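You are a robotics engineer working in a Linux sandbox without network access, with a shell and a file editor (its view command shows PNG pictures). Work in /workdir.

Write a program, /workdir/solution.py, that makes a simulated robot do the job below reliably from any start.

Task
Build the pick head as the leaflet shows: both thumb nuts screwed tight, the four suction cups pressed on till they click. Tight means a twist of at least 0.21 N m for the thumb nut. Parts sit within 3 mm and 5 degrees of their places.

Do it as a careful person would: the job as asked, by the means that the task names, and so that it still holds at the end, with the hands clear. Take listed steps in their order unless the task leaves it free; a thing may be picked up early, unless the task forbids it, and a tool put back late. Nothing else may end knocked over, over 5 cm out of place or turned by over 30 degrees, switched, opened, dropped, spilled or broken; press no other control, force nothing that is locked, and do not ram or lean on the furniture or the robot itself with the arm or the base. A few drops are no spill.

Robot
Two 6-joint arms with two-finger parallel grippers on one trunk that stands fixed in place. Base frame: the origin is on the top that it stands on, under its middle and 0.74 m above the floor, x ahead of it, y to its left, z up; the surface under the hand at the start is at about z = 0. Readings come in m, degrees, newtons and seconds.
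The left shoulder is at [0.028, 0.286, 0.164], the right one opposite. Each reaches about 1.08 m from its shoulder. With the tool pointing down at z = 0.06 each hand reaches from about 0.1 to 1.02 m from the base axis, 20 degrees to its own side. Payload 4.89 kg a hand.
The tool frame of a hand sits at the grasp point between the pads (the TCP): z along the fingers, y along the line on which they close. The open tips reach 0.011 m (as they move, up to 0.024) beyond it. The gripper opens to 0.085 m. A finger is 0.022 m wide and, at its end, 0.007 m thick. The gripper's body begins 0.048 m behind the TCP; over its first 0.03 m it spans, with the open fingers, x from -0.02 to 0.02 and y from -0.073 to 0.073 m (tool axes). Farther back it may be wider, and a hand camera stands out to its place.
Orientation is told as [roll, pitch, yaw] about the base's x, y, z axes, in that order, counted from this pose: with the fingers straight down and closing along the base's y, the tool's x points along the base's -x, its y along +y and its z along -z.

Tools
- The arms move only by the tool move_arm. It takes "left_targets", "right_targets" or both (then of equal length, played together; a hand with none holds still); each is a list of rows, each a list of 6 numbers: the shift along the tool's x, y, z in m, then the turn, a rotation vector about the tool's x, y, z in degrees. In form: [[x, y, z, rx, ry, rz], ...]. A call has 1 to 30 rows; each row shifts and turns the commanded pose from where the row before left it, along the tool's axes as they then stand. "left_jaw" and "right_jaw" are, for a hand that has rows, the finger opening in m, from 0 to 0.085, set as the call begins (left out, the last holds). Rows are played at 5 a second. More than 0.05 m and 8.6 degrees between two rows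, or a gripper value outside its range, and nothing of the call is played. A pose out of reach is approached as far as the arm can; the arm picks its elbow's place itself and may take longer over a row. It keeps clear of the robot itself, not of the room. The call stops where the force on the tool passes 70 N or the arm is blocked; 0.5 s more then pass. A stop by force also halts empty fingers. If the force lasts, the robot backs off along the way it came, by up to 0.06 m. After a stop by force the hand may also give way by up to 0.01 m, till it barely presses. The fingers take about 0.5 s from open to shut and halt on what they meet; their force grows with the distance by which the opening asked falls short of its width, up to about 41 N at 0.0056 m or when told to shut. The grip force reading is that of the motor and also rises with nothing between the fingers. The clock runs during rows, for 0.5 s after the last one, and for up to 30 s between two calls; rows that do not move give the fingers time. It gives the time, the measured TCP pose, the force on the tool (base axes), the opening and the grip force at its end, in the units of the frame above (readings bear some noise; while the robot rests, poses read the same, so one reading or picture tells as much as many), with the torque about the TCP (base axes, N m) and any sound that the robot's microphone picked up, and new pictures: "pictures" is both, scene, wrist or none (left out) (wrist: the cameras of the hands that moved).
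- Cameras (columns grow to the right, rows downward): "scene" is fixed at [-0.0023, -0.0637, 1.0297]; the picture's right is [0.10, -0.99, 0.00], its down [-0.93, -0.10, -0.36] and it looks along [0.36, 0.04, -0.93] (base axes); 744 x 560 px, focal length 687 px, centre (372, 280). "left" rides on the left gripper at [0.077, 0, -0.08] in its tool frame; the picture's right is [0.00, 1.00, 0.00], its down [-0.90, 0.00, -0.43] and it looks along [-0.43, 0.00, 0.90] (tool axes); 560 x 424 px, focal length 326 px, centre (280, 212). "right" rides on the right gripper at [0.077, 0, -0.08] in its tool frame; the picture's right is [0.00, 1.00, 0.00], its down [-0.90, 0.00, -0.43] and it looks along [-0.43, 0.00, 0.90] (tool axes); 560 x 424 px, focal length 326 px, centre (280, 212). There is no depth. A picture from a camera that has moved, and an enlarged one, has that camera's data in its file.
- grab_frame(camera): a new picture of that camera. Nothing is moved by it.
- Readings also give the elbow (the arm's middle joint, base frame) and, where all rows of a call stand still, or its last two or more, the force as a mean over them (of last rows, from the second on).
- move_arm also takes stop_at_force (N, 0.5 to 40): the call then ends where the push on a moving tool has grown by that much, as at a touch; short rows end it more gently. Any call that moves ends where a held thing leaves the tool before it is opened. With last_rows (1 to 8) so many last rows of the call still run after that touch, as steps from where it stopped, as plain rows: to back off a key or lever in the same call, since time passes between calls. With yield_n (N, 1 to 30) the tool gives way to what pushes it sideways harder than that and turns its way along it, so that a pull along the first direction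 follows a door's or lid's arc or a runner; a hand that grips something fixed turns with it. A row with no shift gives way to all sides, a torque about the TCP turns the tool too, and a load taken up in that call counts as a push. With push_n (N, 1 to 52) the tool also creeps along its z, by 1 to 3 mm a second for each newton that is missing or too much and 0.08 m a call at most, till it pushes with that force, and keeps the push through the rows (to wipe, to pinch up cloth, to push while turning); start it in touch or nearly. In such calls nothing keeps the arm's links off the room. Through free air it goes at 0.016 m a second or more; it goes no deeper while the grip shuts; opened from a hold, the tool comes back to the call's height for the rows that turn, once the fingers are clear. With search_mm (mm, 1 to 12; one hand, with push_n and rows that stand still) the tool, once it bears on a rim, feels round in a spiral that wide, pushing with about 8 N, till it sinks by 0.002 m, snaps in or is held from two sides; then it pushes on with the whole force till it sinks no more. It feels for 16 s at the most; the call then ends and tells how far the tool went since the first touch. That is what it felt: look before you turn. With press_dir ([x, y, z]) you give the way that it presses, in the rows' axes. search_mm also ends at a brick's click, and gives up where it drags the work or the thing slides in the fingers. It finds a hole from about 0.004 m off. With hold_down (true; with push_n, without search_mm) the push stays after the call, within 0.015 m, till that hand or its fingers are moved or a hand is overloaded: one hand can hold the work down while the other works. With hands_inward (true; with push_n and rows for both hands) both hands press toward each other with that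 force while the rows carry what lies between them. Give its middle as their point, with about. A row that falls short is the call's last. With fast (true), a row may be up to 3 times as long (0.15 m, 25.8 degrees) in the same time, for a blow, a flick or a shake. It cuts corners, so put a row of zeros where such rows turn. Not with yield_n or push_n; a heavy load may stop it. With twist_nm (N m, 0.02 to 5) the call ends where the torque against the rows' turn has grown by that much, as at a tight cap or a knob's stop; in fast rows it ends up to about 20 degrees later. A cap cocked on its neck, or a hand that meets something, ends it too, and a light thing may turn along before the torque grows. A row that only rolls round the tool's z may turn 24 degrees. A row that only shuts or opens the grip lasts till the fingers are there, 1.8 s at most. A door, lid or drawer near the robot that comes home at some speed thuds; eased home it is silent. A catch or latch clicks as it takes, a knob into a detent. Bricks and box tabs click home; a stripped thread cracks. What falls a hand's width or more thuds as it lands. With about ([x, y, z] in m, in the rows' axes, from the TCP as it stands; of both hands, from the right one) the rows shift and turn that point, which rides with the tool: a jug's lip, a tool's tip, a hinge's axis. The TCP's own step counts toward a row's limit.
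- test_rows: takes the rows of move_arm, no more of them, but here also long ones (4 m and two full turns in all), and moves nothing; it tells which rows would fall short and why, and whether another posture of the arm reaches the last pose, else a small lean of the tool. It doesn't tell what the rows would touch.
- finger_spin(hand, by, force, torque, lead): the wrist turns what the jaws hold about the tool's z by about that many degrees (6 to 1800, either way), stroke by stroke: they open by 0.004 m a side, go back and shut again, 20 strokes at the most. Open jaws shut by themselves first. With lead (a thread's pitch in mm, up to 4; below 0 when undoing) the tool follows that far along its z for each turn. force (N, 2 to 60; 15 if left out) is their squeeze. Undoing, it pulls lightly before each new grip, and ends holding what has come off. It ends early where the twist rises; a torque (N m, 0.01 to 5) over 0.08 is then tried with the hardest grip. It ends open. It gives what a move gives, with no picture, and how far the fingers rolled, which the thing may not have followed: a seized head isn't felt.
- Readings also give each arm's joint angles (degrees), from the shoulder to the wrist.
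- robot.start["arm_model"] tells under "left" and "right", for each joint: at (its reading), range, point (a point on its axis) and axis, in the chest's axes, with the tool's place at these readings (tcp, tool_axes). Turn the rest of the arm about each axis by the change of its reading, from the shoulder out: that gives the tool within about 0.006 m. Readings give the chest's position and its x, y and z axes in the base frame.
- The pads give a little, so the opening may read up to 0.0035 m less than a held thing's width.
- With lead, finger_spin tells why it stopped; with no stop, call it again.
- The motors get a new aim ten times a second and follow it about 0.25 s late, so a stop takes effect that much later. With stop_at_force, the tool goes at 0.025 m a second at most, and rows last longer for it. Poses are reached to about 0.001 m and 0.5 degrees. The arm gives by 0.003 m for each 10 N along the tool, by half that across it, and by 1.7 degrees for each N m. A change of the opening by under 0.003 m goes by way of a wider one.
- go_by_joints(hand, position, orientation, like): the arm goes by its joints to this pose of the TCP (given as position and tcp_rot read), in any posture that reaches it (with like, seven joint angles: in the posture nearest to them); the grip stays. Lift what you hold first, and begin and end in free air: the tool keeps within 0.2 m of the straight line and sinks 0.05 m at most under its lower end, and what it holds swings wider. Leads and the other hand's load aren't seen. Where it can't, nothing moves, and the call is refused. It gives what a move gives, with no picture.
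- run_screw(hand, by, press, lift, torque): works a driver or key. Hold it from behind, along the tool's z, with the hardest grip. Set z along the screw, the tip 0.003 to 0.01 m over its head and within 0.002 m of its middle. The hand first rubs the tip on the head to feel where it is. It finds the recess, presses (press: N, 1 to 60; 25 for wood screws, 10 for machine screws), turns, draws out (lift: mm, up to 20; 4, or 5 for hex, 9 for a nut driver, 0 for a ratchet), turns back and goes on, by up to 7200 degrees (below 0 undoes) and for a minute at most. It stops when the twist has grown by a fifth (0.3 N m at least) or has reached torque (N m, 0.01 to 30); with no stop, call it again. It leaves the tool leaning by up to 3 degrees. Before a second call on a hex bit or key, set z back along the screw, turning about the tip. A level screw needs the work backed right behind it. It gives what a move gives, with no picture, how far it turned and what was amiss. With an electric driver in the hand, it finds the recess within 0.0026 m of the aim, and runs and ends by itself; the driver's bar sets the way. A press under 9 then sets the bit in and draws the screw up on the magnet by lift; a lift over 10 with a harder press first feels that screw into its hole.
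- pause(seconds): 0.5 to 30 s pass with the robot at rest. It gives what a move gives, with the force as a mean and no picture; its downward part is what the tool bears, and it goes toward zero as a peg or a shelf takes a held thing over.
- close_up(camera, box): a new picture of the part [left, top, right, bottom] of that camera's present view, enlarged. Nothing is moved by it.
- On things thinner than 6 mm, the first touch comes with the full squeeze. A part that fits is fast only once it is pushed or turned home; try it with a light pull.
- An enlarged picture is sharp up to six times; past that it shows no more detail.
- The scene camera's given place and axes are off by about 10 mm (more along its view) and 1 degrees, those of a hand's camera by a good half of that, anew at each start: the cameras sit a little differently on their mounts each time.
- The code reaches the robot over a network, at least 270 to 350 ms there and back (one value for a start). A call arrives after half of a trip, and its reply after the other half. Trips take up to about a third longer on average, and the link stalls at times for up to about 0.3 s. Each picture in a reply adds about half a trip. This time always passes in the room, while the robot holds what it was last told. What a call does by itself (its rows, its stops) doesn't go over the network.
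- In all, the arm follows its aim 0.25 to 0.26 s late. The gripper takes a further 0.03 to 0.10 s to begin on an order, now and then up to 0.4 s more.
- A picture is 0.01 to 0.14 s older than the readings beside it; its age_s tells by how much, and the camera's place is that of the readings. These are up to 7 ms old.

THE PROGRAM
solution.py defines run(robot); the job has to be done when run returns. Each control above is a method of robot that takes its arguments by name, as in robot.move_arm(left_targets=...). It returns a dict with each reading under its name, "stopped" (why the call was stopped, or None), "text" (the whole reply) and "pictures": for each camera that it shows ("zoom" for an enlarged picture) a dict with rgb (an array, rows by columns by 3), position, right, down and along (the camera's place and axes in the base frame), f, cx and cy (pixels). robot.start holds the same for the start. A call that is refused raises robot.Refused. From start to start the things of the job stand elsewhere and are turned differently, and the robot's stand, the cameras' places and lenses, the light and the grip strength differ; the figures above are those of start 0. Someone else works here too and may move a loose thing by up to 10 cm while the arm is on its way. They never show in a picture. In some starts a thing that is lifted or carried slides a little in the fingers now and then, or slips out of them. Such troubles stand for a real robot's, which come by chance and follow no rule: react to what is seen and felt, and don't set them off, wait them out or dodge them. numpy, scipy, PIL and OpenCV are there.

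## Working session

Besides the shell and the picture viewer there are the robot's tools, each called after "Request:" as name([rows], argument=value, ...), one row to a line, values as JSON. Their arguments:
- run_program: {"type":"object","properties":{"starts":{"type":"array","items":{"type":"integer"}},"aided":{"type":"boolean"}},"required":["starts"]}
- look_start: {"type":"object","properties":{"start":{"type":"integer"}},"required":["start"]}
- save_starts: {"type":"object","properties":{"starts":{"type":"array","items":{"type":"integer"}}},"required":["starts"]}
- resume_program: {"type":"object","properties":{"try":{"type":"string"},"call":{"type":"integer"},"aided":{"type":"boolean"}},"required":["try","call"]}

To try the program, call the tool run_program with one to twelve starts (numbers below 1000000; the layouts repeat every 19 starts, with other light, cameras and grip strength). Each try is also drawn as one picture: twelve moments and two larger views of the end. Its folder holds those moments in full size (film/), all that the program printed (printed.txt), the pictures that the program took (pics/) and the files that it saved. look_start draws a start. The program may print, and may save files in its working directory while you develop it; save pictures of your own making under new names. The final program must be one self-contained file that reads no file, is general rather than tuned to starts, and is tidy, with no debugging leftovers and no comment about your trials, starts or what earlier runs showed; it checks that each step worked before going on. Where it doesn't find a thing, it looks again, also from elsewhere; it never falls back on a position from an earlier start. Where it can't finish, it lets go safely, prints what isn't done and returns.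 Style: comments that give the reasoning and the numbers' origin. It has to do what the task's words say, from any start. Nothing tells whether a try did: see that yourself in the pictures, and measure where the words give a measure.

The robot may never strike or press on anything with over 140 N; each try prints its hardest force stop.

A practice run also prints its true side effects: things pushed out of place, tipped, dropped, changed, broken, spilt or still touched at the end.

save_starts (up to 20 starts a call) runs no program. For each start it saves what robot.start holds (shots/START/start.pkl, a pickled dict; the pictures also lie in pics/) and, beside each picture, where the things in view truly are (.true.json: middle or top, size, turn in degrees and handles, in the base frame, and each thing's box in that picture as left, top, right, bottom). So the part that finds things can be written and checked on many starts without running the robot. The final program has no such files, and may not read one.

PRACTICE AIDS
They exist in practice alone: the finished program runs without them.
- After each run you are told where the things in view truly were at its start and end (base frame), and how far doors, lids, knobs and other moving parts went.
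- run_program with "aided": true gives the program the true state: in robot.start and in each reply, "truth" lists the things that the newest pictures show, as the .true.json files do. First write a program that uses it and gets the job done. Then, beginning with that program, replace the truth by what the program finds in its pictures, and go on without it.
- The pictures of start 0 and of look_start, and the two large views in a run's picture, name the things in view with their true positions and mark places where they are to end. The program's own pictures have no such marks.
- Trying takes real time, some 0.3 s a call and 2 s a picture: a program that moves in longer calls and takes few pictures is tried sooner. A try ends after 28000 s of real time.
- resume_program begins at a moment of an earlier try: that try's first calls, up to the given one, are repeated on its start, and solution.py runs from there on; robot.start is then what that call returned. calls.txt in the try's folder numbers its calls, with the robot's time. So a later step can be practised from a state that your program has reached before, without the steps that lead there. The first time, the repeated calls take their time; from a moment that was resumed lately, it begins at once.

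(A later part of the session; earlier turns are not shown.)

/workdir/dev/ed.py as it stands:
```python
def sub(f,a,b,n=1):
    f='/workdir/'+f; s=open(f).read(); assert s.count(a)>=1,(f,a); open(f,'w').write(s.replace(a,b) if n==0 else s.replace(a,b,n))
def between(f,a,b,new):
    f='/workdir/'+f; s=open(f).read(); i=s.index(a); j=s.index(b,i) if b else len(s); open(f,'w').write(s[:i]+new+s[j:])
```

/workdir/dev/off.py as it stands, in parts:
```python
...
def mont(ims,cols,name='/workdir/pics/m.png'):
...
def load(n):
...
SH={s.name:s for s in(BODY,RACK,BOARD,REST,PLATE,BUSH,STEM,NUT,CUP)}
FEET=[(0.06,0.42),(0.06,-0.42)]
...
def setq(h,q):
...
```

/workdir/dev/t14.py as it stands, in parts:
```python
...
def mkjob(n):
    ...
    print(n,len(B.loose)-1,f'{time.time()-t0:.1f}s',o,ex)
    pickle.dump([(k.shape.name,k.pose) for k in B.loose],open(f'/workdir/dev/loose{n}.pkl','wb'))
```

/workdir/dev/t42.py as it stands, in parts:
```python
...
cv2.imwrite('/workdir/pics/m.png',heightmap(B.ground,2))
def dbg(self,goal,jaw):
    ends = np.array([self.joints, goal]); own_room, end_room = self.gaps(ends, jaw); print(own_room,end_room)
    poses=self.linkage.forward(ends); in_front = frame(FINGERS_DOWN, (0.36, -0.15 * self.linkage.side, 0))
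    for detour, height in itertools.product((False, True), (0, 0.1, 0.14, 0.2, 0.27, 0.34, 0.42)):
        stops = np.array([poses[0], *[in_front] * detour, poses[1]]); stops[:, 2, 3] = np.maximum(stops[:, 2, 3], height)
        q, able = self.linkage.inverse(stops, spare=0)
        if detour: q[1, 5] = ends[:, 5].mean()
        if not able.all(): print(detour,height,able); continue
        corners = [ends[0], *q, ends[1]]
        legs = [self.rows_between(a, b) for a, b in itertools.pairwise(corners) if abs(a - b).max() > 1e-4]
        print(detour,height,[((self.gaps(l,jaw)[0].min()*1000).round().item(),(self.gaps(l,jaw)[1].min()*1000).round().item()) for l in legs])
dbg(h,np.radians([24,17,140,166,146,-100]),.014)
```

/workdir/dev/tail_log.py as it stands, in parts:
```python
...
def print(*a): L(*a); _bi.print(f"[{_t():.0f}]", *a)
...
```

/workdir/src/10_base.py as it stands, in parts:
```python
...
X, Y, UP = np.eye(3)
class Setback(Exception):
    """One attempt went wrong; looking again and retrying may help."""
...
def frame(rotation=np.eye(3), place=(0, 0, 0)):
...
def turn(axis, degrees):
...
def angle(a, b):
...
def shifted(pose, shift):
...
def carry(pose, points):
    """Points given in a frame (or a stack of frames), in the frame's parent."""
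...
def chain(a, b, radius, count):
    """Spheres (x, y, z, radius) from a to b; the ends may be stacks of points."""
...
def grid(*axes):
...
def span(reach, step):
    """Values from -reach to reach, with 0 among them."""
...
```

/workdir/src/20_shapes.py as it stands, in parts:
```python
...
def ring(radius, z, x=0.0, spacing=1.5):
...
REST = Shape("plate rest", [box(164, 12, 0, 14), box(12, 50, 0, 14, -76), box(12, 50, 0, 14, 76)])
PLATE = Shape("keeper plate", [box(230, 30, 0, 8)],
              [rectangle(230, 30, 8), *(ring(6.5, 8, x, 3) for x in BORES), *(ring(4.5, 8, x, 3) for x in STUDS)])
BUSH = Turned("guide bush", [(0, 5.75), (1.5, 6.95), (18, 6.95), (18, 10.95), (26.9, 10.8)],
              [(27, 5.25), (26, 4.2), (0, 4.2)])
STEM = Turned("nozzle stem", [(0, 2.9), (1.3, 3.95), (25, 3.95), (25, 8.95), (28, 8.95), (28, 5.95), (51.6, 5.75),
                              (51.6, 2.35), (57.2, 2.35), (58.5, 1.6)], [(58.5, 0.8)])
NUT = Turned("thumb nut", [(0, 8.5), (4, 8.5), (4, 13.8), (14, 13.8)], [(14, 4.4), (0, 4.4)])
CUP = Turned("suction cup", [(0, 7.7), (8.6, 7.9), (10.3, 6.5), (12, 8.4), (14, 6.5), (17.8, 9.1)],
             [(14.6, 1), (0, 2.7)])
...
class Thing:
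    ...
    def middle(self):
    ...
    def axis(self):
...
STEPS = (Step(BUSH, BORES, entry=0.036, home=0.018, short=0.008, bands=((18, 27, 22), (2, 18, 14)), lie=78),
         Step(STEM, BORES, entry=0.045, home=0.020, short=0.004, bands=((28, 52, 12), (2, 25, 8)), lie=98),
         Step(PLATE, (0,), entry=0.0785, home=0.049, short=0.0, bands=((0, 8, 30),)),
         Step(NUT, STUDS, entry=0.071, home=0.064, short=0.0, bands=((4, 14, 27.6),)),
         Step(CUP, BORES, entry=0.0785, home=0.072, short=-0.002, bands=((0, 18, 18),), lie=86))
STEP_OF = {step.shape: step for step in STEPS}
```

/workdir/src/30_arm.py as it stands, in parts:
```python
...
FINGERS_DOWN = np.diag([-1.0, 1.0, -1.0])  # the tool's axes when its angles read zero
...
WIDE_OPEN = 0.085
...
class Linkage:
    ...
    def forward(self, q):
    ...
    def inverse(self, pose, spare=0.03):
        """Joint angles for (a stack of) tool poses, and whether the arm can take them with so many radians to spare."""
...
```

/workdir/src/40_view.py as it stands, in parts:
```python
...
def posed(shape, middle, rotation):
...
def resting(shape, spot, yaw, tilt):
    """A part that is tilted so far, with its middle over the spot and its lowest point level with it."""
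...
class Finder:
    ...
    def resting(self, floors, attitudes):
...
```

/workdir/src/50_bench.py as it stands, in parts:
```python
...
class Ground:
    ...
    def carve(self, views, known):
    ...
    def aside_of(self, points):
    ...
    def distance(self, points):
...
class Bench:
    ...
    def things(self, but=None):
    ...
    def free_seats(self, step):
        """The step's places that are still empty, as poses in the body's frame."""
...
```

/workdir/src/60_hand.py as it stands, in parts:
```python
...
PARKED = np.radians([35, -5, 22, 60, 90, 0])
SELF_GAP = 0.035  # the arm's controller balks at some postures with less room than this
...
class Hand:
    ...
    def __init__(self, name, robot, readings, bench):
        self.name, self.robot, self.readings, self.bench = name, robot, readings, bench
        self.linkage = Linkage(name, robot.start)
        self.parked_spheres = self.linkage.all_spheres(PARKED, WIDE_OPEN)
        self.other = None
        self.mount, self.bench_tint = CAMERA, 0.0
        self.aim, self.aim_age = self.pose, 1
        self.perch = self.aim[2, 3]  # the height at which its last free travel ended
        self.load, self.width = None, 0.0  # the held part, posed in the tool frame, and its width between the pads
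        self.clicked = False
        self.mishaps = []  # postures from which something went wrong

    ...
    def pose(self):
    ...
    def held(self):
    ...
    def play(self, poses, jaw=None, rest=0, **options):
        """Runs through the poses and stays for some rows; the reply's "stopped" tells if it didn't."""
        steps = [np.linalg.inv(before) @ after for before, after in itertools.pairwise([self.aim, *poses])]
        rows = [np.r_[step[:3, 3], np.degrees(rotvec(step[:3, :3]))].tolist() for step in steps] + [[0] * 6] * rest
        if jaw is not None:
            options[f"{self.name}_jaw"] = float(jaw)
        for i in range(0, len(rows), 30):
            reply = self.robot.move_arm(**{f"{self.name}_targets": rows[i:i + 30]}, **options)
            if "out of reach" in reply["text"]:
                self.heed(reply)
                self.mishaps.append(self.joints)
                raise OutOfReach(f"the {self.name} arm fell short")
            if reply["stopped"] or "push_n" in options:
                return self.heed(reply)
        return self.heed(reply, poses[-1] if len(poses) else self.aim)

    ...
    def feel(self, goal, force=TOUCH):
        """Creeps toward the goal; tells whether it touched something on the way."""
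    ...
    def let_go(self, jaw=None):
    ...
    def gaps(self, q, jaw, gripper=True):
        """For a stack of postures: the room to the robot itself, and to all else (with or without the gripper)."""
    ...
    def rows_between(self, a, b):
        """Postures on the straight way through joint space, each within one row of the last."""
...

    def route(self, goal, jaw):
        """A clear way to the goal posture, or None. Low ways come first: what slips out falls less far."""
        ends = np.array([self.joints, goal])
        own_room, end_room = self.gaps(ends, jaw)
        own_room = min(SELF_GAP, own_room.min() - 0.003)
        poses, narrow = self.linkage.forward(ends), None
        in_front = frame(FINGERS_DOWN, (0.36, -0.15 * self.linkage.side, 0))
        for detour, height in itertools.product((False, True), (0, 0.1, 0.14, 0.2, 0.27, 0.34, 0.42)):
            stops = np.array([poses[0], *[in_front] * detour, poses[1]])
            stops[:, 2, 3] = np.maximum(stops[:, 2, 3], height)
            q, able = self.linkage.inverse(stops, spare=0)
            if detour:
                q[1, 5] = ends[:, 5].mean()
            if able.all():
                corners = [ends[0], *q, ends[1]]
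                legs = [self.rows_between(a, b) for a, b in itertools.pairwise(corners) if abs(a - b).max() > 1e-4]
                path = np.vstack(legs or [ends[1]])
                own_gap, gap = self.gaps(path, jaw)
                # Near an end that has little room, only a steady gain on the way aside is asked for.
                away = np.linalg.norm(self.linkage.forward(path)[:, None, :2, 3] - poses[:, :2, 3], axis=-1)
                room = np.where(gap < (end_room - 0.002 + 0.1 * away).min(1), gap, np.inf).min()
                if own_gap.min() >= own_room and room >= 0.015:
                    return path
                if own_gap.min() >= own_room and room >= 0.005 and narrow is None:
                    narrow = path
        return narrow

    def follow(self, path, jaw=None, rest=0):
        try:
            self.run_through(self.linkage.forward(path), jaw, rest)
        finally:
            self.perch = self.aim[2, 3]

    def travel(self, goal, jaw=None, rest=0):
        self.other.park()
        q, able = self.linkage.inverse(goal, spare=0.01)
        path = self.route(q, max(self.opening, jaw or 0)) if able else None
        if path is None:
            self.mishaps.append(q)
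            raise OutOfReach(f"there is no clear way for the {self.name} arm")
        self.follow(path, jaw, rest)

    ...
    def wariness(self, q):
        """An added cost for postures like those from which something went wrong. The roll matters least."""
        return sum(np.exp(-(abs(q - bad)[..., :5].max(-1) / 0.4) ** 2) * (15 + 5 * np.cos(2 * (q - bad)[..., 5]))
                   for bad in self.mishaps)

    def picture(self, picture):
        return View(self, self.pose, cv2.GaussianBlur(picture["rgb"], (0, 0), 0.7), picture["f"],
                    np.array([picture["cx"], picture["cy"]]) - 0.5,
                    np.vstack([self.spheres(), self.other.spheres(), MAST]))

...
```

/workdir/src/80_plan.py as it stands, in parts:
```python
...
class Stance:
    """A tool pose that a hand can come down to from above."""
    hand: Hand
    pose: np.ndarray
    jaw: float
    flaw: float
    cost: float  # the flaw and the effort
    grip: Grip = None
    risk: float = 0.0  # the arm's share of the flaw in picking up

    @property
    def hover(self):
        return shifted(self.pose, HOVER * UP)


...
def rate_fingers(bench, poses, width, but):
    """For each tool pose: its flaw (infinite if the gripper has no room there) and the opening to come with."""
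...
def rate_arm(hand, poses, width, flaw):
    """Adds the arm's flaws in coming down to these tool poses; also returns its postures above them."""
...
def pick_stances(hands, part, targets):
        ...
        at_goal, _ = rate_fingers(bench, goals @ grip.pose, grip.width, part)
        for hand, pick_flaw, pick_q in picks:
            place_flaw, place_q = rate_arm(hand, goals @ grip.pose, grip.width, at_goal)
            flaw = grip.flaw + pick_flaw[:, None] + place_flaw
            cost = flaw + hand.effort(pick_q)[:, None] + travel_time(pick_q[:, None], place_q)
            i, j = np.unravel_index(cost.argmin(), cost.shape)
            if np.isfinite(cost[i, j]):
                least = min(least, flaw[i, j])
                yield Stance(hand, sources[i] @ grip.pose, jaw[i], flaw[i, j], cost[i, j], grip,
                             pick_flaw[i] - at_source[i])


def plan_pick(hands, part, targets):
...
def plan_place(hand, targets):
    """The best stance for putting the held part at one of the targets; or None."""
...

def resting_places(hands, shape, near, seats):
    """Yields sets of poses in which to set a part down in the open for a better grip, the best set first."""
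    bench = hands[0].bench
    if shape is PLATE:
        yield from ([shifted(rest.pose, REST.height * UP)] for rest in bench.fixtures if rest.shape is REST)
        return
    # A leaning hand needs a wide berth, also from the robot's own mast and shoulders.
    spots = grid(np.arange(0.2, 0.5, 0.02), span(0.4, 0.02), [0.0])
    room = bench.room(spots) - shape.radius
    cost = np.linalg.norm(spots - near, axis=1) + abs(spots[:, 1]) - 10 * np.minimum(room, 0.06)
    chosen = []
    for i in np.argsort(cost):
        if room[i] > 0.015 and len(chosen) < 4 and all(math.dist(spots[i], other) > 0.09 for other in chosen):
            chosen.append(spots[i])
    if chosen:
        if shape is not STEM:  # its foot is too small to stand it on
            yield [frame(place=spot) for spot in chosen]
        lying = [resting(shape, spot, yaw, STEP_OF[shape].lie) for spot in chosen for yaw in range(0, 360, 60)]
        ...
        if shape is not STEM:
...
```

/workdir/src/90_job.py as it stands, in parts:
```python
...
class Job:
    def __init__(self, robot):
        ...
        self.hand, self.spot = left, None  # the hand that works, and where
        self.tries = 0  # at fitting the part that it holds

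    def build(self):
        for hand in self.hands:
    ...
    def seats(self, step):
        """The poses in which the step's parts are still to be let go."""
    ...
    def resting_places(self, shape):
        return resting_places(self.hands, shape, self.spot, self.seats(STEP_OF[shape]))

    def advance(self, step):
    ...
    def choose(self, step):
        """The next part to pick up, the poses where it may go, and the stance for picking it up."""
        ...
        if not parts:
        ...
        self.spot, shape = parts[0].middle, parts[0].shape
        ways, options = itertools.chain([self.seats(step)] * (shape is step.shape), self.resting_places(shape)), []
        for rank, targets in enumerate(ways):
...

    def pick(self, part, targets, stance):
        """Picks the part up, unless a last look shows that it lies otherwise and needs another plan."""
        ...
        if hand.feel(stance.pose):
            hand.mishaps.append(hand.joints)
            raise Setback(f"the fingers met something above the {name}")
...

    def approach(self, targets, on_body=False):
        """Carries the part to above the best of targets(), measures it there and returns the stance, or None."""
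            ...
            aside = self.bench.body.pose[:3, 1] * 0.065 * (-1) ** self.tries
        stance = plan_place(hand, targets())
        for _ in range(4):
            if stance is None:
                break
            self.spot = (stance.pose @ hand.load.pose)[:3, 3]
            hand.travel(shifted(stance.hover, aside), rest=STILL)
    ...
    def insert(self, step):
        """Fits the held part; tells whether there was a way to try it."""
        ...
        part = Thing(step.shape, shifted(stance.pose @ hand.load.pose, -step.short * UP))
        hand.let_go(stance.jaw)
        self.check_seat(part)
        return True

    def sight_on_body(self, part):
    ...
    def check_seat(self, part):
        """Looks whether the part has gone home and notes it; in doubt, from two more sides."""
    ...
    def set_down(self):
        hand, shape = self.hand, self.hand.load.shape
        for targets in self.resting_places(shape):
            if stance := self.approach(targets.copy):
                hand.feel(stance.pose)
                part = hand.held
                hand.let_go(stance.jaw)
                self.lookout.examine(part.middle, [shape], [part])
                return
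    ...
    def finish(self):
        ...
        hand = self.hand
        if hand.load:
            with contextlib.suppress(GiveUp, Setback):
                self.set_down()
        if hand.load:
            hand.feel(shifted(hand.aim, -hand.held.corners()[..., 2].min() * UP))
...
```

```bash
cd /workdir; cat > /tmp/e2.py <<'EOF'
import sys; sys.path.insert(0,'/workdir/dev')
from ed import *
H='src/60_hand.py'; V='src/70_survey.py'; P='src/80_plan.py'; J='src/90_job.py'
between(H,'''    def route(self, goal, jaw):''','''    def follow(''','''    def route(self, goal, jaw):
        """A clear way to the goal posture, or None. Low ways come first: what slips out falls less far."""
        ends = np.array([self.joints, goal])
        own_room, end_room = self.gaps(ends, jaw)
        own_room = min(SELF_GAP, own_room.min() - 0.003)
        poses, narrow = self.linkage.forward(ends), []
        in_front = frame(FINGERS_DOWN, (0.36, -0.15 * self.linkage.side, 0))  # where the hand can roll freely
        for detour, height in itertools.product((False, True), (0, 0.1, 0.14, 0.2, 0.27, 0.34, 0.42)):
            stops = np.array([poses[0], *[in_front] * 2 * detour, poses[1]])
            stops[:, 2, 3] = np.maximum(stops[:, 2, 3], height)
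            q, able = self.linkage.inverse(stops, spare=0)
            q[:, 5] = ends[:, 5].repeat(1 + detour)
            if able.all():
                corners = [ends[0], *q, ends[1]]
                legs = [self.rows_between(a, b) for a, b in itertools.pairwise(corners) if abs(a - b).max() > 1e-4]
                path = np.vstack(legs or [ends[1]])
                own_gap, gap = self.gaps(path, jaw)
                # 15 mm of room are wanted, but near an end that has less, only a steady gain on the way aside.
                away = np.linalg.norm(self.linkage.forward(path)[:, None, :2, 3] - poses[:, :2, 3], axis=-1)
                room = np.where(gap < (end_room - 0.002 + 0.1 * away).min(1), gap, np.inf).min()
                lack = max(own_room - own_gap.min(), 0.015 - room)
                if lack <= 0:
                    return path
                if lack < 0.01:
                    narrow.append((lack, path))
        return min(narrow, key=first)[1] if narrow else None

''')
sub(H,"        self.mishaps = []  # postures from which something went wrong","        self.mishaps = []  # postures from which something went wrong, each with the cost of trying it again")
sub(H,"                self.mishaps.append(self.joints)\n","                self.mishaps.append((self.joints, 40))\n")
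sub(H,"            self.mishaps.append(q)\n","            self.mishaps.append((q, 25))\n")
between(H,'''        return sum(np.exp(-(abs(q - bad)''','''    def picture(''','''        return sum(cost * np.exp(-(abs(q - bad)[..., :5].max(-1) / 0.4) ** 2) * (1 - np.sin((q - bad)[..., 5]) ** 2 / 2)
                   for bad, cost in self.mishaps)

''')
sub(J,"hand.mishaps.append(hand.joints)","hand.mishaps.append((hand.joints, 15))",0)
sub(P,'''    risk: float = 0.0  # the arm's share of the flaw in picking up
''','')
sub(P,'''cost[i, j], grip,
                             pick_flaw[i] - at_source[i])''','''cost[i, j], grip)''')
between(P,'''def resting_places(''',None,'''def resting_places(hands, shape, near):
    """Yields sets of poses in which to set a part down in the open for a better grip.

    Each comes with the flaws to be expected on the way on from there, in rising order.
    """
    bench, lie = hands[0].bench, STEP_OF[shape].lie
    if shape is PLATE:
        yield from ((15, [shifted(rest.pose, REST.height * UP)]) for rest in bench.fixtures if rest.shape is REST)
        return
    # A leaning hand needs a wide berth, also from the robot's own mast and shoulders.
    spots = grid(np.arange(0.2, 0.52, 0.02), span(0.4, 0.02), [0.0])
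    room = bench.room(spots) - shape.radius
    cost = np.linalg.norm(spots - near, axis=1) + abs(spots[:, 1]) - 10 * np.minimum(room, 0.05)
    chosen = []
    for i in np.argsort(cost):
        if room[i] > 0.015 and len(chosen) < 9 and all(math.dist(spots[i], other) > 0.07 for other in chosen):
            chosen.append(spots[i])
    if not chosen:
        return
    if shape is not STEM:  # its foot is too small to stand it on
        yield 15, [frame(place=spot) for spot in chosen]
    # Let go 2 mm early, a lying part leaves more room for the pads' corners. To stand it up,
    # a hand will have to come from its top end at about 45 degrees, with the camera above or below.
    lying = np.array([resting(shape, spot + 0.002 * UP, yaw, lie).pose for spot in chosen for yaw in range(0, 360, 30)])
    leaning = frame(turn(Y, 45 - lie) @ FINGERS_DOWN, shape.height / 2 * UP)
    tools = np.vstack([lying @ leaning @ frame(turn(UP, roll), -0.03 * UP) for roll in (0, 180)])
    flaw, _ = rate_fingers(bench, tools, 2 * shape.girth, None)
    flaw = np.reshape([rate_arm(hand, tools, 2 * shape.girth, flaw)[0] for hand in hands], (-1, len(lying))).min(0)
    for onward, handy in ((50, flaw < 12), (70, flaw < 30), (120, flaw >= 30)):
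        if handy.any():
            yield onward, list(lying[handy])
    if shape is not STEM:
        yield 120, [resting(shape, spot, 0, 180).pose for spot in chosen]
''')
sub(J,'''        return resting_places(self.hands, shape, self.spot, self.seats(STEP_OF[shape]))
''','''        """Each detour makes the next one count for more, so that a part isn't moved round and round."""
        for onward, targets in resting_places(self.hands, shape, self.spot):
            yield onward * (1 + self.detours), targets
''')
sub(J,'''        self.tries = 0  # at fitting the part that it holds
''','''        self.tries = 0  # at fitting the part that it holds
        self.detours = 0  # parts set down since the last one was fitted
''')
between(J,'''        ways, options = itertools.chain''','''    def pick(''','''        least, best = np.inf, None
        for onward, targets in itertools.chain([(0, self.seats(step))] * (shape is step.shape), self.resting_places(shape)):
            for part in parts:
                if part.shape is shape and onward + 10 < least and (stance := plan_pick(self.hands, part, targets)):
                    least, best = min((least, best), (onward + stance.flaw, (part, targets, stance)), key=first)
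            if least < onward + 25:
                break
        if best is None:
            raise Setback(f"there is no room to grip a {shape.name}")
        return best

''')
sub(J,'''        for targets in self.resting_places(shape):
            if stance := self.approach(targets.copy):
                hand.feel(stance.pose)
                part = hand.held
                hand.let_go(stance.jaw)
''','''        options = [(onward + stance.flaw, targets) for onward, targets in self.resting_places(shape)
                   if (stance := plan_place(hand, targets))]
        for _, targets in sorted(options, key=first):
            if stance := self.approach(targets.copy):
                hand.feel(stance.pose)
                part = hand.held
                hand.let_go(stance.jaw)
                self.detours += 1
''')
sub(J,'''        hand.let_go(stance.jaw)
        self.check_seat(part)
''','''        hand.let_go(stance.jaw)
        self.detours = 0
        self.check_seat(part)
''')
sub(J,'''        if hand.load:
            hand.feel(shifted(hand.aim, -hand.held.corners()[..., 2].min() * UP))
''','''        if hand.load:
            with contextlib.suppress(Setback):
                hand.feel(shifted(hand.aim, -hand.held.corners()[..., 2].min() * UP))
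''')
EOF
python3 /tmp/e2.py; cat > dev/mc2.py <<'EOF'
"""kinematic Monte Carlo of whole regrip chains: mc2.py seed N layouts..."""
from t14 import *
rng=np.random.default_rng(int(sys.argv[1])); N=int(sys.argv[2])
ATT={BUSH:[0,180,180,77.5,77.5],STEM:[97.7],NUT:[0,180,180,90],CUP:[0,180,180,86,86]}
def rest(shape,xy,yaw,tilt,floor=0):
    t=posed(shape,np.r_[xy,0],turn(UP,yaw)@turn(Y,tilt)); pts=surf(t); t.pose[2,3]+=floor-pts[:,2].min(); return t
def surf(t):
    P=t.shape.profile; z=np.r_[P[:,0],np.linspace(0,P[-1,0],12)]; r=np.r_[P[:,1],np.interp(z[len(P):],*P.T)]
    return carry(t.pose,np.vstack([ring(a,b,spacing=2*math.pi*a/16)[:,0] for a,b in zip(r,z)]))
def free(B,t):
    p=surf(t); p=p[p[:,2]>.002]; g=B.ground
    return g.aside_of(p)[0].min()>0 and all(o.distance(p).min()>0 for o in B.things() if math.dist(o.middle,t.middle)<o.shape.radius+.04) and np.hypot(p[:,0],p[:,1]).min()>.055 and all(np.hypot(*(p[:,:2]-f).T).min()>.08 for f in FEET)
def go(h,s,jaw,log):
    setq(h.other,PARKED); q,a=h.linkage.inverse(np.array([s.hover,s.pose]),spare=.01); r=h.route(q[0],jaw)
    if r is None: log.append('NOROUTE'); h.mishaps.append((q[0],25)); return False
    g=min(h.gaps(r,jaw)[0].min(),h.gaps(q,s.jaw)[0].min())
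    if g<.033: log.append(f'gap{g*1000:.0f}')
    if g<.026: log.append('BALK'); h.mishaps.append((q[1],40)); return False
    setq(h,q[0]); return True
res=[]
for n in map(int,sys.argv[3:]):
    J,d=mkjob(n); B=J.bench
    ALL=[Thing(SH[a],b) for a,b in pickle.load(open(f'/workdir/dev/loose{n}.pkl','rb'))]; B.loose=ALL
    B.ground.carve(d['V'],B.things()); order=[p for st in STEPS for p in ALL if p.shape is st.shape]
    k=0
    while k<N:
        i=rng.integers(len(order)); p=order[i]
        if p.shape is PLATE or p.pose[2,3]>.005: continue
        rest_=[o for o in order[i+1:] if o.shape is not p.shape]; B.loose=list(rest_); B.fitted=[]
        for q in order:
            if q is not p and q not in rest_: B.fitted.append(Thing(q.shape,(lambda f:f[rng.integers(len(f))])(B.free_seats(STEP_OF[q.shape]))))
        st=STEP_OF[p.shape]; tilt=rng.choice(ATT[p.shape]); yaw=rng.uniform(0,360); xy=p.middle[:2].copy()
        if not free(B,rest(p.shape,xy,yaw,tilt)): continue
        dr=(turn(UP,yaw+90+rng.normal(0,30))@X)[:2]; hit=False
        for s in range(int(rng.uniform(5,100)/2)):
            if free(B,rest(p.shape,xy+dr*.002,yaw,tilt)): xy+=dr*.002
            else: hit=True; break
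        k+=1; cur=rest(p.shape,xy,yaw,tilt); t0=time.time(); log=[]; ok=False; J.detours=0; J.hand=J.hands[0]
        for h in J.hands: h.mishaps=[]; h.load=None; setq(h,PARKED)
        B.loose=rest_+[cur]
        for hop in range(7):
            h=J.hand
            if not h.load:
                try: part,T,s=J.choose(st)
                except Setback: log.append('NONE'); break
                h=J.hand=s.hand; log.append(f"{h.name[0]}w{s.grip.width*1000:.0f}f{s.flaw:.0f}")
                if not go(h,s,WIDE_OPEN,log): continue
                B.loose=list(rest_); h.load=Thing(p.shape,np.linalg.inv(s.grip.pose)); h.width=s.grip.width
            if pl:=plan_place(h,J.seats(st)):
                if go(h,pl,h.width,log): ok=True; log.append(f'in{pl.flaw:.0f}'); break
                continue
            o=[(on+pl.flaw,pl) for on,T in J.resting_places(p.shape) if (pl:=plan_place(h,T))]
            if not o: log.append('NOPLACE'); break
            pl=min(o,key=first)[1]
            if not go(h,pl,h.width,log): continue
            new=Thing(p.shape,pl.pose@h.load.pose); h.load=None; J.detours+=1; a=angle(new.axis,UP)
            cur=rest(p.shape,new.middle[:2]+rng.normal(0,.001,2),math.degrees(math.atan2(new.axis[1],new.axis[0]))+rng.normal(0,2),min(ATT[p.shape],key=lambda x:abs(x-a))); B.loose=rest_+[cur]
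            log.append(f'>{a:.0f}@{(cur.middle[:2]*1000).round().astype(int)}f{pl.flaw:.0f}')
        print(n,p.shape.name[-4:],tilt,(xy*1000).round(),'hit' if hit else '',*log,f'{time.time()-t0:.0f}s','' if ok else '<<<<<<',flush=True); res.append(ok)
print(np.mean(res),len(res))
EOF
cd dev; (OMP_NUM_THREADS=1 timeout 560 python3 mc2.py 1 7 0 1 2 3 4 > /tmp/a.txt 2>&1) & OMP_NUM_THREADS=1 timeout 560 python3 mc2.py 2 7 16 7 10 11 17 18 > /tmp/b.txt 2>&1; wait; cat /tmp/a.txt /tmp/b.txt
```

```text
0 stem 97.7 [433. 111.]  rw12f37 in13 1s 
0  cup 86 [ 473. -209.]  lw18f15 >86@[ 440 -260]f1 lw18f30 in16 3s 
0 stem 97.7 [430.  66.] hit rw8f18 >98@[458 160]f1 rw12f37 in13 3s 
0  nut 180 [ 454. -288.]  rw28f32 >90@[ 401 -381]f4 rw28f15 in9 5s 
0  nut 180 [ 154. -296.]  lw28f32 >90@[360   0]f4 rw28f19 in9 4s 
0  cup 180 [ 404. -117.] hit lw18f29 >86@[419 180]f7 lw18f27 in7 4s 
0 bush 77.5 [322. 307.]  rw22f16 in4 1s 
1  nut 180 [ 577. -194.]  rw28f32 >90@[ 280 -179]f9 lw28f27 in9 3s 
1  cup 86 [ 330. -134.]  lw18f35 in13 3s 
1  cup 180 [ 332. -157.]  rw18f29 >86@[380 -60]f7 rw18f23 in9 3s 
1 bush 180.0 [479. 185.] hit rw14f59 >78@[ 401 -200]f9 rw22f16 in4 5s 
1  cup 86 [396.  18.]  rw18f49 in5 2s 
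1 bush 180.0 [229.  33.] hit lw14f92 gap24 BALK rw22f16 >180@[198  81]f0 rw14f43 >78@[ 279 -181]f9 rw22f16 in4 10s 
1 stem 97.7 [220. 437.] hit rw8f60 >98@[200 239]f6 rw12f45 in9 12s 
2  cup 0 [474.   1.]  lw18f5 in0 0s 
2  cup 180 [ 488. -231.]  rw18f29 >86@[442  59]f7 rw18f23 in9 2s 
2  cup 180 [466. 129.]  rw18f29 >86@[440  59]f7 rw18f23 in9 2s 
2  nut 0 [ 152. -273.] hit lw28f2 in0 0s 
2 stem 97.7 [488. 192.]  rw8f18 >98@[400 261]f1 lw12f37 in13 3s 
2 bush 180.0 [433.  60.]  lw14f43 >78@[ 441 -123]f9 lw22f16 in9 2s 
2 stem 97.7 [223. 118.]  rw8f22 >98@[202 139]f1 rw12f37 in9 4s 
3 stem 97.7 [225. 160.] hit rw8f18 >98@[421 279]f1 rw12f33 in9 3s 
3  cup 0 [ 377. -133.]  lw18f5 in0 0s 
3  cup 180 [ 136. -103.]  rw18f29 >86@[380 -60]f7 rw18f27 in7 3s 
3 stem 97.7 [ 339. -125.] hit lw12f23 >98@[ 440 -200]f1 lw12f33 in9 3s 
3  nut 180 [ 151. -287.]  rw28f32 >90@[ 420 -160]f9 rw28f15 in9 3s 
3 bush 180.0 [436. -78.]  rw14f43 >78@[ 500 -221]f9 rw22f16 in4 3s 
3 bush 77.5 [262. 349.] hit lw22f16 >78@[501 359]f2 rw22f16 in5 3s 
4  cup 180 [339. -97.]  rw18f29 >86@[321   1]f7 rw18f27 in7 3s 
4 stem 97.7 [335. 406.]  rw8f26 >98@[399 380]f1 lw12f33 in9 3s 
4  cup 180 [ 403. -190.]  rw18f29 >86@[320  -1]f7 rw18f27 in7 2s 
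4  cup 180 [ 101. -226.] hit rw18f29 >86@[321  -1]f7 rw18f23 in9 2s 
4 bush 0.0 [216. 405.]  lw22f13 in4 1s 
4 bush 0.0 [345. 274.] hit rw22f0 in0 0s 
4  cup 180 [ 74. -77.]  lw18f29 >86@[321   0]f7 lw18f28 in15 2s 
1.0 35
16  cup 86 [ 76. -26.]  lw18f140 gap13 BALK rw18f140 gap13 BALK lw18f180 gap13 BALK rw18f180 gap13 BALK lw18f220 gap13 BALK rw18f220 gap13 BALK lw18f253 gap11 BALK 59s <<<<<<
16 bush 180.0 [356. 177.]  lw14f51 gap32 >78@[360 161]f21 rw22f16 in5 3s 
16 bush 0.0 [322. 149.]  rw22f0 in0 0s 
16  cup 0 [ 24. -59.] hit lw18f128 gap15 BALK lw18f163 gap13 BALK lw18f190 gap15 BALK lw18f225 gap13 BALK lw18f252 gap15 BALK lw18f287 gap13 BALK lw18f314 gap15 BALK 94s <<<<<<
16 stem 97.7 [348. 329.]  rw12f12 >98@[380 240]f1 lw12f33 in9 2s 
16 stem 97.7 [211. 377.] hit lw12f36 >98@[378 161]f6 rw12f39 in7 4s 
16 stem 97.7 [157. 368.] hit rw12f81 gap27 gap16 BALK gap16 BALK gap16 BALK gap16 BALK gap16 BALK gap16 BALK gap15 BALK 4s <<<<<<
7  cup 0 [ 199. -119.]  lw18f5 in0 0s 
7 bush 180.0 [340. 298.] hit rw22f12 >180@[420 279]f0 rw14f43 >78@[380  59]f9 rw22f16 in5 4s 
7 bush 0.0 [258. 307.]  rw22f6 in2 1s 
7 bush 180.0 [359. 109.]  rw14f43 >78@[381 -19]f9 rw22f16 in5 3s 
7 bush 77.5 [225. 120.]  rw22f20 in9 1s 
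7 stem 97.7 [354. 363.] hit rw8f21 >98@[440 141]f1 rw12f33 in9 3s 
7 stem 97.7 [382. 375.] hit lw8f59 >98@[439 220]f6 lw12f33 in9 7s 
10  cup 0 [473. -34.]  lw18f11 in2 0s 
10  nut 0 [ 383. -122.]  lw28f2 in0 0s 
10  cup 180 [ 128. -129.]  lw18f29 >86@[440 160]f7 lw18f23 in9 2s 
10 bush 77.5 [338. 265.] hit rw22f20 in9 1s 
10  nut 90 [ 448. -249.]  rw28f19 in9 1s 
10  nut 180 [ 421. -109.]  lw28f32 >90@[441 160]f9 lw28f15 in9 2s 
10  nut 0 [ 379. -225.]  lw28f2 in0 0s 
11 bush 77.5 [221. 298.]  rw22f16 in9 0s 
11 bush 180.0 [448. 144.]  lw14f55 NOROUTE gap30 >78@[201   0]f25 rw22f16 in4 4s 
11  cup 86 [ 527. -336.]  rw18f45 gap32 in22 2s 
11  cup 180 [ 484. -201.] hit rw18f29 >86@[418 118]f7 rw18f23 in9 2s 
11 bush 180.0 [450. 164.]  rw14f58 >78@[200   0]f20 rw22f20 in9 4s 
11 bush 77.5 [226. 430.] hit NONE 4s <<<<<<
11  cup 180 [ 554. -245.]  rw18f29 NOROUTE >86@[ 423 -178]f11 lw18f23 in9 3s 
17  cup 86 [ 477. -139.]  lw18f23 in9 0s 
17  cup 180 [ 147. -262.]  lw18f29 >86@[ 379 -100]f7 lw18f23 in9 2s 
17 stem 97.7 [236. 423.] hit lw8f49 >98@[200 279]f3 lw12f57 in21 6s 
17 stem 97.7 [238. 392.]  lw8f24 >98@[420 360]f1 lw12f38 NOROUTE NOROUTE NOROUTE NOROUTE NOROUTE NOROUTE 6s <<<<<<
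17 stem 97.7 [210. 418.] hit NONE 2s <<<<<<
17  cup 180 [ 184. -174.]  lw18f29 >86@[380 -97]f7 lw18f27 in7 3s 
17  nut 180 [ 439. -429.]  rw28f32 >90@[382 -99]f9 rw28f15 in9 2s 
18 bush 180.0 [ 361. -149.]  lw14f43 >78@[361 -60]f9 lw22f16 in4 3s 
18  cup 180 [ 110. -147.]  lw18f29 >86@[ 398 -180]f7 lw18f24 in10 2s 
18  nut 90 [ 405. -248.]  rw28f15 in9 0s 
18 bush 77.5 [494. 247.]  rw22f2 >78@[439 280]f0 lw22f16 in5 4s 
18 bush 77.5 [186. -18.]  lw22f16 in9 1s 
18  cup 180 [ 294. -459.]  lw18f29 >86@[379   1]f7 lw18f27 in13 2s 
18 stem 97.7 [176.  21.]  lw12f11 >98@[199 120]f1 lw12f33 in9 3s 
0.8571428571428571 42
```

```bash
cd /workdir; python3 - <<'EOF'
import sys; sys.path.insert(0,'/workdir/dev')
from ed import *
sub('dev/mc2.py',"    if r is None: log.append('NOROUTE');","    if r is None and len(log)<5: dbg(h,q[0],jaw)\n    if r is None: log.append('NOROUTE');")
sub('dev/mc2.py',"def go(h,s,jaw,log):",'''def dbg(self,goal,jaw):
    ends = np.array([self.joints, goal]); own_room, end_room = self.gaps(ends, jaw); print(self.name,np.degrees(ends).round().tolist(),own_room,end_room)
    poses=self.linkage.forward(ends); in_front = frame(FINGERS_DOWN, (0.36, -0.15 * self.linkage.side, 0))
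    for detour, height in itertools.product((False, True), (0.14, 0.2, 0.27, 0.34, 0.42)):
        stops = np.array([poses[0], *[in_front] *2* detour, poses[1]]); stops[:, 2, 3] = np.maximum(stops[:, 2, 3], height)
        q, able = self.linkage.inverse(stops, spare=0); q[:, 5] = ends[:, 5].repeat(1 + detour)
        if not able.all(): print(detour,height,able); continue
        corners = [ends[0], *q, ends[1]]
        legs = [self.rows_between(a, b) for a, b in itertools.pairwise(corners) if abs(a - b).max() > 1e-4]
        print('   ',detour,height,[((self.gaps(l,jaw)[0].min()*1000).round().item(),(self.gaps(l,jaw)[1].min()*1000).round().item()) for l in legs])
def go(h,s,jaw,log):''')
sub('dev/mc2.py',"        B.loose=rest_+[cur]\n        for hop","        B.loose=rest_+[cur]\n        if os.environ.get('ONLY') and f'{n}.{k}' not in os.environ['ONLY'].split(): continue\n        for hop")
sub('dev/mc2.py',"from t14 import *","from t14 import *\nimport os")
sub('dev/mc2.py',"new.middle[:2]+rng.normal(0,.001,2),math.degrees(math.atan2(new.axis[1],new.axis[0]))+rng.normal(0,2)","new.middle[:2]+r2.normal(0,.001,2),math.degrees(math.atan2(new.axis[1],new.axis[0]))+r2.normal(0,2)")
sub('dev/mc2.py',"res=[]\n","res=[]; r2=np.random.default_rng(0)\n")
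sub('dev/mc2.py',"        print(n,p.shape","        if not ok or os.environ.get('ALL') or any(x[:3] in('NOR','BAL','gap') for x in log) or J.detours>2: print(f'{n}.{k}',p.shape")
sub('dev/mc2.py',"flush=True); res.append(ok)","flush=True)\n        res.append(ok)")
sub('dev/mc2.py',"            if pl:=plan_place(h,J.seats(st)):","            if (pl:=plan_place(h,J.seats(st))) and pl.flaw<60*(1+J.detours):")
EOF
cd dev; (OMP_NUM_THREADS=1 timeout 560 python3 mc2.py 3 16 0 1 2 3 4 > /tmp/a.txt 2>&1) & OMP_NUM_THREADS=1 timeout 560 python3 mc2.py 4 14 7 10 11 17 18 > /tmp/b.txt 2>&1; wait; cat /tmp/a.txt /tmp/b.txt | cut -c1-220
```

```text
0.9 stem 97.7 [254. 245.] hit NONE 2s <<<<<<
right [[43.0, 29.0, 92.0, 128.0, 88.0, -17.0], [48.0, 70.0, 16.0, 48.0, 98.0, -10.0]] [0.1078 0.0786] [0.0456 0.0086]
False 0.14 [ True False]
False 0.2 [ True False]
False 0.27 [ True False]
False 0.34 [ True False]
False 0.42 [ True False]
True 0.14 [ True  True  True False]
True 0.2 [ True  True  True False]
True 0.27 [ True  True  True False]
True 0.34 [ True  True  True False]
True 0.42 [ True  True  True False]
0.12 stem 97.7 [355. 170.] hit rw8f38 >98@[461 159]f1 rw12f33 NOROUTE rw12f54 NOROUTE rw12f75 NOROUTE rw12f96 NOROUTE rw12f11 >98@[461 160]f1 rw12f11 >98@[459 160]f1 7s <<<<<<
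left [[53.0, -18.0, 147.0, 137.0, 90.0, 1.0], [24.0, 2.0, 130.0, 137.0, 96.0, 53.0]] [0.0586 0.098 ] [0.0148 0.0479]
    False 0.14 [(71.0, -25.0), (97.0, -10.0), (98.0, 48.0)]
    False 0.2 [(77.0, -56.0), (98.0, -40.0), (98.0, 48.0)]
    False 0.27 [(75.0, -60.0), (98.0, -54.0), (98.0, 48.0)]
    False 0.34 [(74.0, -60.0), (98.0, -54.0), (98.0, 48.0)]
    False 0.42 [(74.0, -56.0), (98.0, -40.0), (98.0, 45.0)]
    True 0.14 [(71.0, -25.0), (105.0, -0.0), (106.0, 77.0), (98.0, 65.0), (98.0, 48.0)]
    True 0.2 [(77.0, -56.0), (105.0, -28.0), (106.0, 83.0), (98.0, 86.0), (98.0, 48.0)]
    True 0.27 [(75.0, -60.0), (105.0, -45.0), (106.0, 67.0), (98.0, 80.0), (98.0, 48.0)]
    True 0.34 [(74.0, -60.0), (105.0, -45.0), (106.0, 62.0), (98.0, 72.0), (98.0, 48.0)]
    True 0.42 [(74.0, -56.0), (105.0, -34.0), (106.0, 72.0), (98.0, 80.0), (98.0, 45.0)]
1.16 stem 97.7 [147.  87.]  lw12f11 NOROUTE >98@[ 400 -280]f1 lw12f33 in9 4s 
3.5 bush 77.5 [186. 418.]  NONE 4s <<<<<<
3.8 bush 77.5 [191. 442.]  NONE 4s <<<<<<
right [[65.0, 31.0, 90.0, 75.0, 108.0, 163.0], [31.0, -2.0, 156.0, 175.0, 54.0, 125.0]] [0.0753 0.052 ] [0.0198 0.0082]
    False 0.14 [(73.0, 30.0), (73.0, -2.0), (52.0, 8.0)]
    False 0.2 [(75.0, 38.0), (89.0, -34.0), (52.0, -8.0)]
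    False 0.27 [(76.0, 38.0), (89.0, -55.0), (52.0, -36.0)]
    False 0.34 [(79.0, 85.0), (89.0, -63.0), (52.0, -49.0)]
    False 0.42 [(68.0, 85.0), (80.0, -62.0), (52.0, -53.0)]
    True 0.14 [(73.0, 30.0), (86.0, 35.0), (106.0, 35.0), (73.0, 2.0), (52.0, 8.0)]
    True 0.2 [(75.0, 38.0), (86.0, 22.0), (106.0, 22.0), (100.0, -34.0), (52.0, -8.0)]
    True 0.27 [(76.0, 38.0), (86.0, 15.0), (106.0, 15.0), (112.0, -55.0), (52.0, -36.0)]
    True 0.34 [(79.0, 85.0), (85.0, 13.0), (106.0, 13.0), (112.0, -63.0), (52.0, -49.0)]
    True 0.42 [(68.0, 85.0), (76.0, 16.0), (106.0, 16.0), (112.0, -62.0), (52.0, -53.0)]
3.9  cup 180 [392. -22.]  rw18f29 >86@[201  -1]f7 rw18f32 NOROUTE lw18f32 in7 5s 
3.13 bush 77.5 [263. 348.] hit rw22f216 gap5 BALK rw22f256 gap5 BALK rw22f297 gap5 BALK rw22f337 gap5 BALK rw22f378 gap5 BALK rw22f416 gap5 BALK rw22f456 gap5 BALK 49s <<<<<<
4.13 stem 97.7 [334. 422.] hit NONE 3s <<<<<<
0.925 80
7.12 stem 97.7 [234. 171.]  NONE 2s <<<<<<
left [[-9.0, 27.0, 100.0, 72.0, 72.0, 12.0], [28.0, 13.0, 148.0, 191.0, 129.0, -131.0]] [0.1244 0.0582] [0.012  0.0452]
    False 0.14 [(124.0, 16.0), (58.0, -5.0), (58.0, 45.0)]
    False 0.2 [(124.0, 16.0), (58.0, 2.0), (58.0, 45.0)]
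    False 0.27 [(124.0, 16.0), (58.0, 5.0), (58.0, 45.0)]
    False 0.34 [(124.0, 16.0), (58.0, 5.0), (58.0, 45.0)]
    False 0.42 [(121.0, 12.0), (58.0, 5.0), (58.0, 25.0)]
    True 0.14 [(124.0, 16.0), (106.0, 4.0), (91.0, 96.0), (58.0, 45.0), (58.0, 45.0)]
    True 0.2 [(124.0, 16.0), (106.0, 4.0), (91.0, 83.0), (58.0, 85.0), (58.0, 45.0)]
    True 0.27 [(124.0, 16.0), (106.0, 4.0), (91.0, 67.0), (58.0, 44.0), (58.0, 45.0)]
    True 0.34 [(124.0, 16.0), (106.0, 4.0), (91.0, 62.0), (58.0, 16.0), (58.0, 45.0)]
    True 0.42 [(121.0, 12.0), (106.0, 4.0), (91.0, 72.0), (58.0, 10.0), (58.0, 25.0)]
11.3 bush 180.0 [252. 372.]  lw14f43 >78@[442 261]f9 lw22f16 NOROUTE rw22f16 in5 4s 
left [[16.0, 6.0, 127.0, 138.0, 68.0, -38.0], [-7.0, 31.0, 94.0, 65.0, 83.0, 4.0]] [0.1286 0.1132] [0.0451 0.0167]
    False 0.14 [(129.0, 61.0), (113.0, -15.0), (113.0, 17.0)]
    False 0.2 [(129.0, 55.0), (113.0, -15.0), (113.0, 17.0)]
    False 0.27 [(129.0, 51.0), (113.0, -15.0), (113.0, 12.0)]
    False 0.34 [(129.0, 48.0), (106.0, -15.0), (111.0, 4.0)]
    False 0.42 [(129.0, 44.0), (96.0, -15.0), (100.0, -8.0)]
    True 0.14 [(129.0, 61.0), (93.0, 51.0), (96.0, 49.0), (106.0, -10.0), (113.0, 17.0)]
    True 0.2 [(129.0, 55.0), (93.0, 83.0), (96.0, 83.0), (106.0, -10.0), (113.0, 17.0)]
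    True 0.27 [(129.0, 51.0), (93.0, 67.0), (96.0, 67.0), (106.0, -10.0), (113.0, 12.0)]
    True 0.34 [(129.0, 48.0), (93.0, 62.0), (96.0, 62.0), (106.0, -10.0), (111.0, 4.0)]
    True 0.42 [(129.0, 44.0), (93.0, 72.0), (96.0, 72.0), (96.0, -10.0), (100.0, -8.0)]
11.6 bush 77.5 [426.  67.]  lw22f25 NOROUTE >0@[201 179]f9 rw22f0 in0 8s 
left [[-9.0, 27.0, 100.0, 72.0, 72.0, 12.0], [29.0, 13.0, 148.0, 189.0, 130.0, -130.0]] [0.1244 0.0574] [0.012  0.0452]
    False 0.14 [(124.0, 16.0), (57.0, -5.0), (57.0, 45.0)]
    False 0.2 [(124.0, 16.0), (57.0, -1.0), (57.0, 45.0)]
    False 0.27 [(124.0, 16.0), (57.0, 2.0), (57.0, 45.0)]
    False 0.34 [(124.0, 16.0), (57.0, 2.0), (57.0, 45.0)]
    False 0.42 [(121.0, 12.0), (57.0, 2.0), (57.0, 25.0)]
    True 0.14 [(124.0, 16.0), (106.0, 4.0), (91.0, 96.0), (57.0, 45.0), (57.0, 45.0)]
    True 0.2 [(124.0, 16.0), (106.0, 4.0), (91.0, 83.0), (57.0, 85.0), (57.0, 45.0)]
    True 0.27 [(124.0, 16.0), (106.0, 4.0), (91.0, 67.0), (57.0, 47.0), (57.0, 45.0)]
    True 0.34 [(124.0, 16.0), (106.0, 4.0), (91.0, 62.0), (57.0, 17.0), (57.0, 45.0)]
    True 0.42 [(121.0, 12.0), (106.0, 4.0), (91.0, 72.0), (57.0, 7.0), (57.0, 25.0)]
11.7 bush 180.0 [177. 356.]  lw14f43 >78@[439 259]f9 lw22f16 NOROUTE rw22f16 in5 4s 
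11.8 bush 180.0 [263. 426.]  rw14f48 >180@[260 382]f7 lw14f102 gap21 BALK lw14f142 gap21 BALK lw22f22 >180@[199 240]f3 lw14f43 NOROUTE >78@[199  21]f10 rw22f16 in4 18s 
left [[45.0, -14.0, 145.0, 104.0, 127.0, 131.0], [-9.0, 27.0, 100.0, 72.0, 72.0, 12.0]] [0.0482 0.1244] [0.0555 0.016 ]
    False 0.14 [(48.0, 17.0), (54.0, 2.0), (124.0, 16.0)]
    False 0.2 [(48.0, -17.0), (54.0, -2.0), (124.0, 16.0)]
    False 0.27 [(48.0, -36.0), (54.0, -19.0), (124.0, 16.0)]
    False 0.34 [(48.0, -42.0), (54.0, -24.0), (124.0, 16.0)]
    False 0.42 [(48.0, -31.0), (54.0, -13.0), (123.0, 12.0)]
    True 0.14 [(48.0, 17.0), (56.0, 29.0), (106.0, 51.0), (108.0, 4.0), (124.0, 16.0)]
    True 0.2 [(48.0, -17.0), (56.0, -8.0), (106.0, 83.0), (108.0, 4.0), (124.0, 16.0)]
    True 0.27 [(48.0, -36.0), (56.0, -24.0), (106.0, 67.0), (108.0, 4.0), (124.0, 16.0)]
    True 0.34 [(48.0, -42.0), (56.0, -30.0), (106.0, 62.0), (108.0, 4.0), (124.0, 16.0)]
    True 0.42 [(48.0, -31.0), (56.0, -19.0), (106.0, 72.0), (108.0, 4.0), (123.0, 12.0)]
11.10 bush 180.0 [210. 310.]  lw14f43 NOROUTE >78@[200  22]f10 rw22f16 in4 4s 
17.1 stem 97.7 [ 83. 295.]  rw12f79 gap22 BALK lw58f41 >98@[ 379 -119]f1 rw12f33 in9 10s 
18.2  cup 86 [ 151. -417.] hit NONE 3s <<<<<<
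18.4  cup 86 [ 134. -153.]  rw18f48 gap25 BALK lw18f4 >86@[ 459 -220]f1 lw18f24 in10 8s 
18.8 bush 77.5 [165.  43.]  lw22f38 gap28 in9 4s 
0.9714285714285714 70
```

```bash
cd /workdir; python3 - <<'EOF'
import sys; sys.path.insert(0,'/workdir/dev')
from ed import *
H='src/60_hand.py'
between(H,'''    def route(self, goal, jaw):''','''    def follow(''','''    def ways(self, ends):
        """Yields postures to go by between two. Low ways come first: what slips out falls less far."""
        poses = self.linkage.forward(ends)
        in_front = frame(FINGERS_DOWN, (0.36, -0.15 * self.linkage.side, 0))  # where the hand can roll freely
        for detour, height in itertools.product((False, True), (0, 0.1, 0.14, 0.2, 0.27, 0.34, 0.42)):
            stops = np.array([poses[0], *[in_front] * 2 * detour, poses[1]])
            stops[:, 2, 3] = np.maximum(stops[:, 2, 3], height)
            q, able = self.linkage.inverse(stops, spare=0)
            q[:, 5] = ends[:, 5].repeat(1 + detour)
            yield q[able]
        # Out of a tight corner, no plain way may lead; then clear postures round both ends are tried at random.
        q = ends + np.random.default_rng(0).normal(0, 0.3, (400, 2, 6))
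        own_gap, gap = self.gaps(q, WIDE_OPEN)
        clear = (own_gap > SELF_GAP) & (gap > 0.02) & self.linkage.inverse(self.linkage.forward(q))[1]
        yield from itertools.islice(zip(q[clear[:, 0], 0], q[clear[:, 1], 1]), 60)

    def route(self, goal, jaw):
        """A clear way to the goal posture, failing that a narrow one, or None."""
        ends, narrow = np.array([self.joints, goal]), []
        own_room, end_room = self.gaps(ends, jaw)
        own_room = min(SELF_GAP, own_room.min() - 0.003)
        for way in self.ways(ends):
            corners = itertools.pairwise([ends[0], *way, goal])
            path = np.vstack([self.rows_between(a, b) for a, b in corners if abs(a - b).max() > 1e-4] or [goal])
            own_gap, gap = self.gaps(path, jaw)
            # 15 mm of room are wanted, but near an end that has less, only a steady gain on the way aside.
            away = self.linkage.forward(path)[:, None, :2, 3] - self.linkage.forward(ends)[:, :2, 3]
            enough = (end_room - 0.002 + 0.1 * np.linalg.norm(away, axis=-1)).min(1)
            lack = max(own_room - own_gap.min(), 0.015 - gap.min(where=gap < enough, initial=1))
            if lack <= 0:
                return path
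            if lack < 0.01:
                narrow.append((lack, path))
        return min(narrow, key=first)[1] if narrow else None

''')
sub('src/90_job.py','''        stance = plan_place(hand, targets())
        for _ in range(4):
            if stance is None:
                break
''','''        stance = plan_place(hand, targets())
        for _ in range(4):
            if stance is None or on_body and stance.flaw > 60 * (1 + self.detours):  # then a new grip is better
                break
''')
sub('dev/mc2.py',"    if r is None and len(log)<5: dbg(h,q[0],jaw)\n","")
sub('dev/mc2.py',"        res.append(ok)","""        res.append(ok)
        if not ok:
            c=cur.middle; x,y=np.meshgrid(np.arange(.1,-.1,-.0006),np.arange(.1,-.1,-.0006),indexing='ij'); P=np.dstack([x+c[0],y+c[1],0*x]); im=np.full(x.shape+(3,),255,np.uint8)
            g=B.ground; ij=np.clip(np.rint((P[...,:2]-g.CORNER)/g.CELL).astype(int),0,np.subtract(g.SIZE,1)); hh=g.height[ij[...,0],ij[...,1]]
            for z in (.004,.009,.015,.025,.035,.05,.07):
                for o in B.things():
                    if math.dist(o.middle,c)<.25: hh=np.where(o.distance(P+z*UP)<0,np.maximum(hh,z),hh)
            im=cv2.applyColorMap(np.uint8(np.clip(hh/.1,0,1)*255),cv2.COLORMAP_TURBO); im[hh<=.006]=255
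            im[np.min([cur.distance(P+z*UP) for z in (.005,.009,.012)],0)<0]=0
            cv2.putText(im,f'{n}.{k}',(5,20),0,.6,(0,0,255),2); cv2.imwrite(f'/tmp/f_{n}.{k}.png',im)""")
EOF
cd dev; rm -f /tmp/f_*; (ONLY="0.9 0.12 1.16 3.5 3.8 3.9 3.13 4.13" OMP_NUM_THREADS=1 timeout 560 python3 mc2.py 3 16 0 1 2 3 4 > /tmp/a.txt 2>&1) & OMP_NUM_THREADS=1 timeout 560 python3 mc2.py 4 14 7 10 11 17 18 > /tmp/b.txt 2>&1; wait; cat /tmp/a.txt /tmp/b.txt | cut -c1-220; python3 -c "
import glob,cv2,sys
from off import mont
mont([cv2.imread(f) for f in sorted(glob.glob('/tmp/f_*.png'))],4)"
```

```text
0.9 stem 97.7 [254. 245.] hit NONE 3s <<<<<<
3.5 bush 77.5 [186. 418.]  NONE 5s <<<<<<
3.8 bush 77.5 [191. 442.]  NONE 5s <<<<<<
3.13 bush 77.5 [263. 348.] hit rw22f216 gap5 BALK rw22f256 gap5 BALK rw22f297 gap5 BALK rw22f337 gap5 BALK rw22f378 gap5 BALK rw22f416 gap5 BALK rw22f456 gap5 BALK 58s <<<<<<
4.13 stem 97.7 [334. 422.] hit NONE 4s <<<<<<
0.375 8
7.12 stem 97.7 [234. 171.]  NONE 3s <<<<<<
11.8 bush 180.0 [263. 426.]  rw14f48 >180@[260 382]f7 lw14f102 gap21 BALK lw14f142 gap21 BALK lw22f22 >180@[199 240]f3 lw14f43 >78@[439 261]f9 lw22f16 in5 19s 
17.1 stem 97.7 [ 83. 295.]  rw12f79 gap22 BALK lw58f41 >98@[ 379 -119]f1 rw12f33 in9 13s 
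18.2  cup 86 [ 151. -417.] hit NONE 3s <<<<<<
18.4  cup 86 [ 134. -153.]  rw18f48 gap31 in13 4s 
18.8 bush 77.5 [165.  43.]  lw22f38 gap28 in9 6s 
0.9714285714285714 70
```

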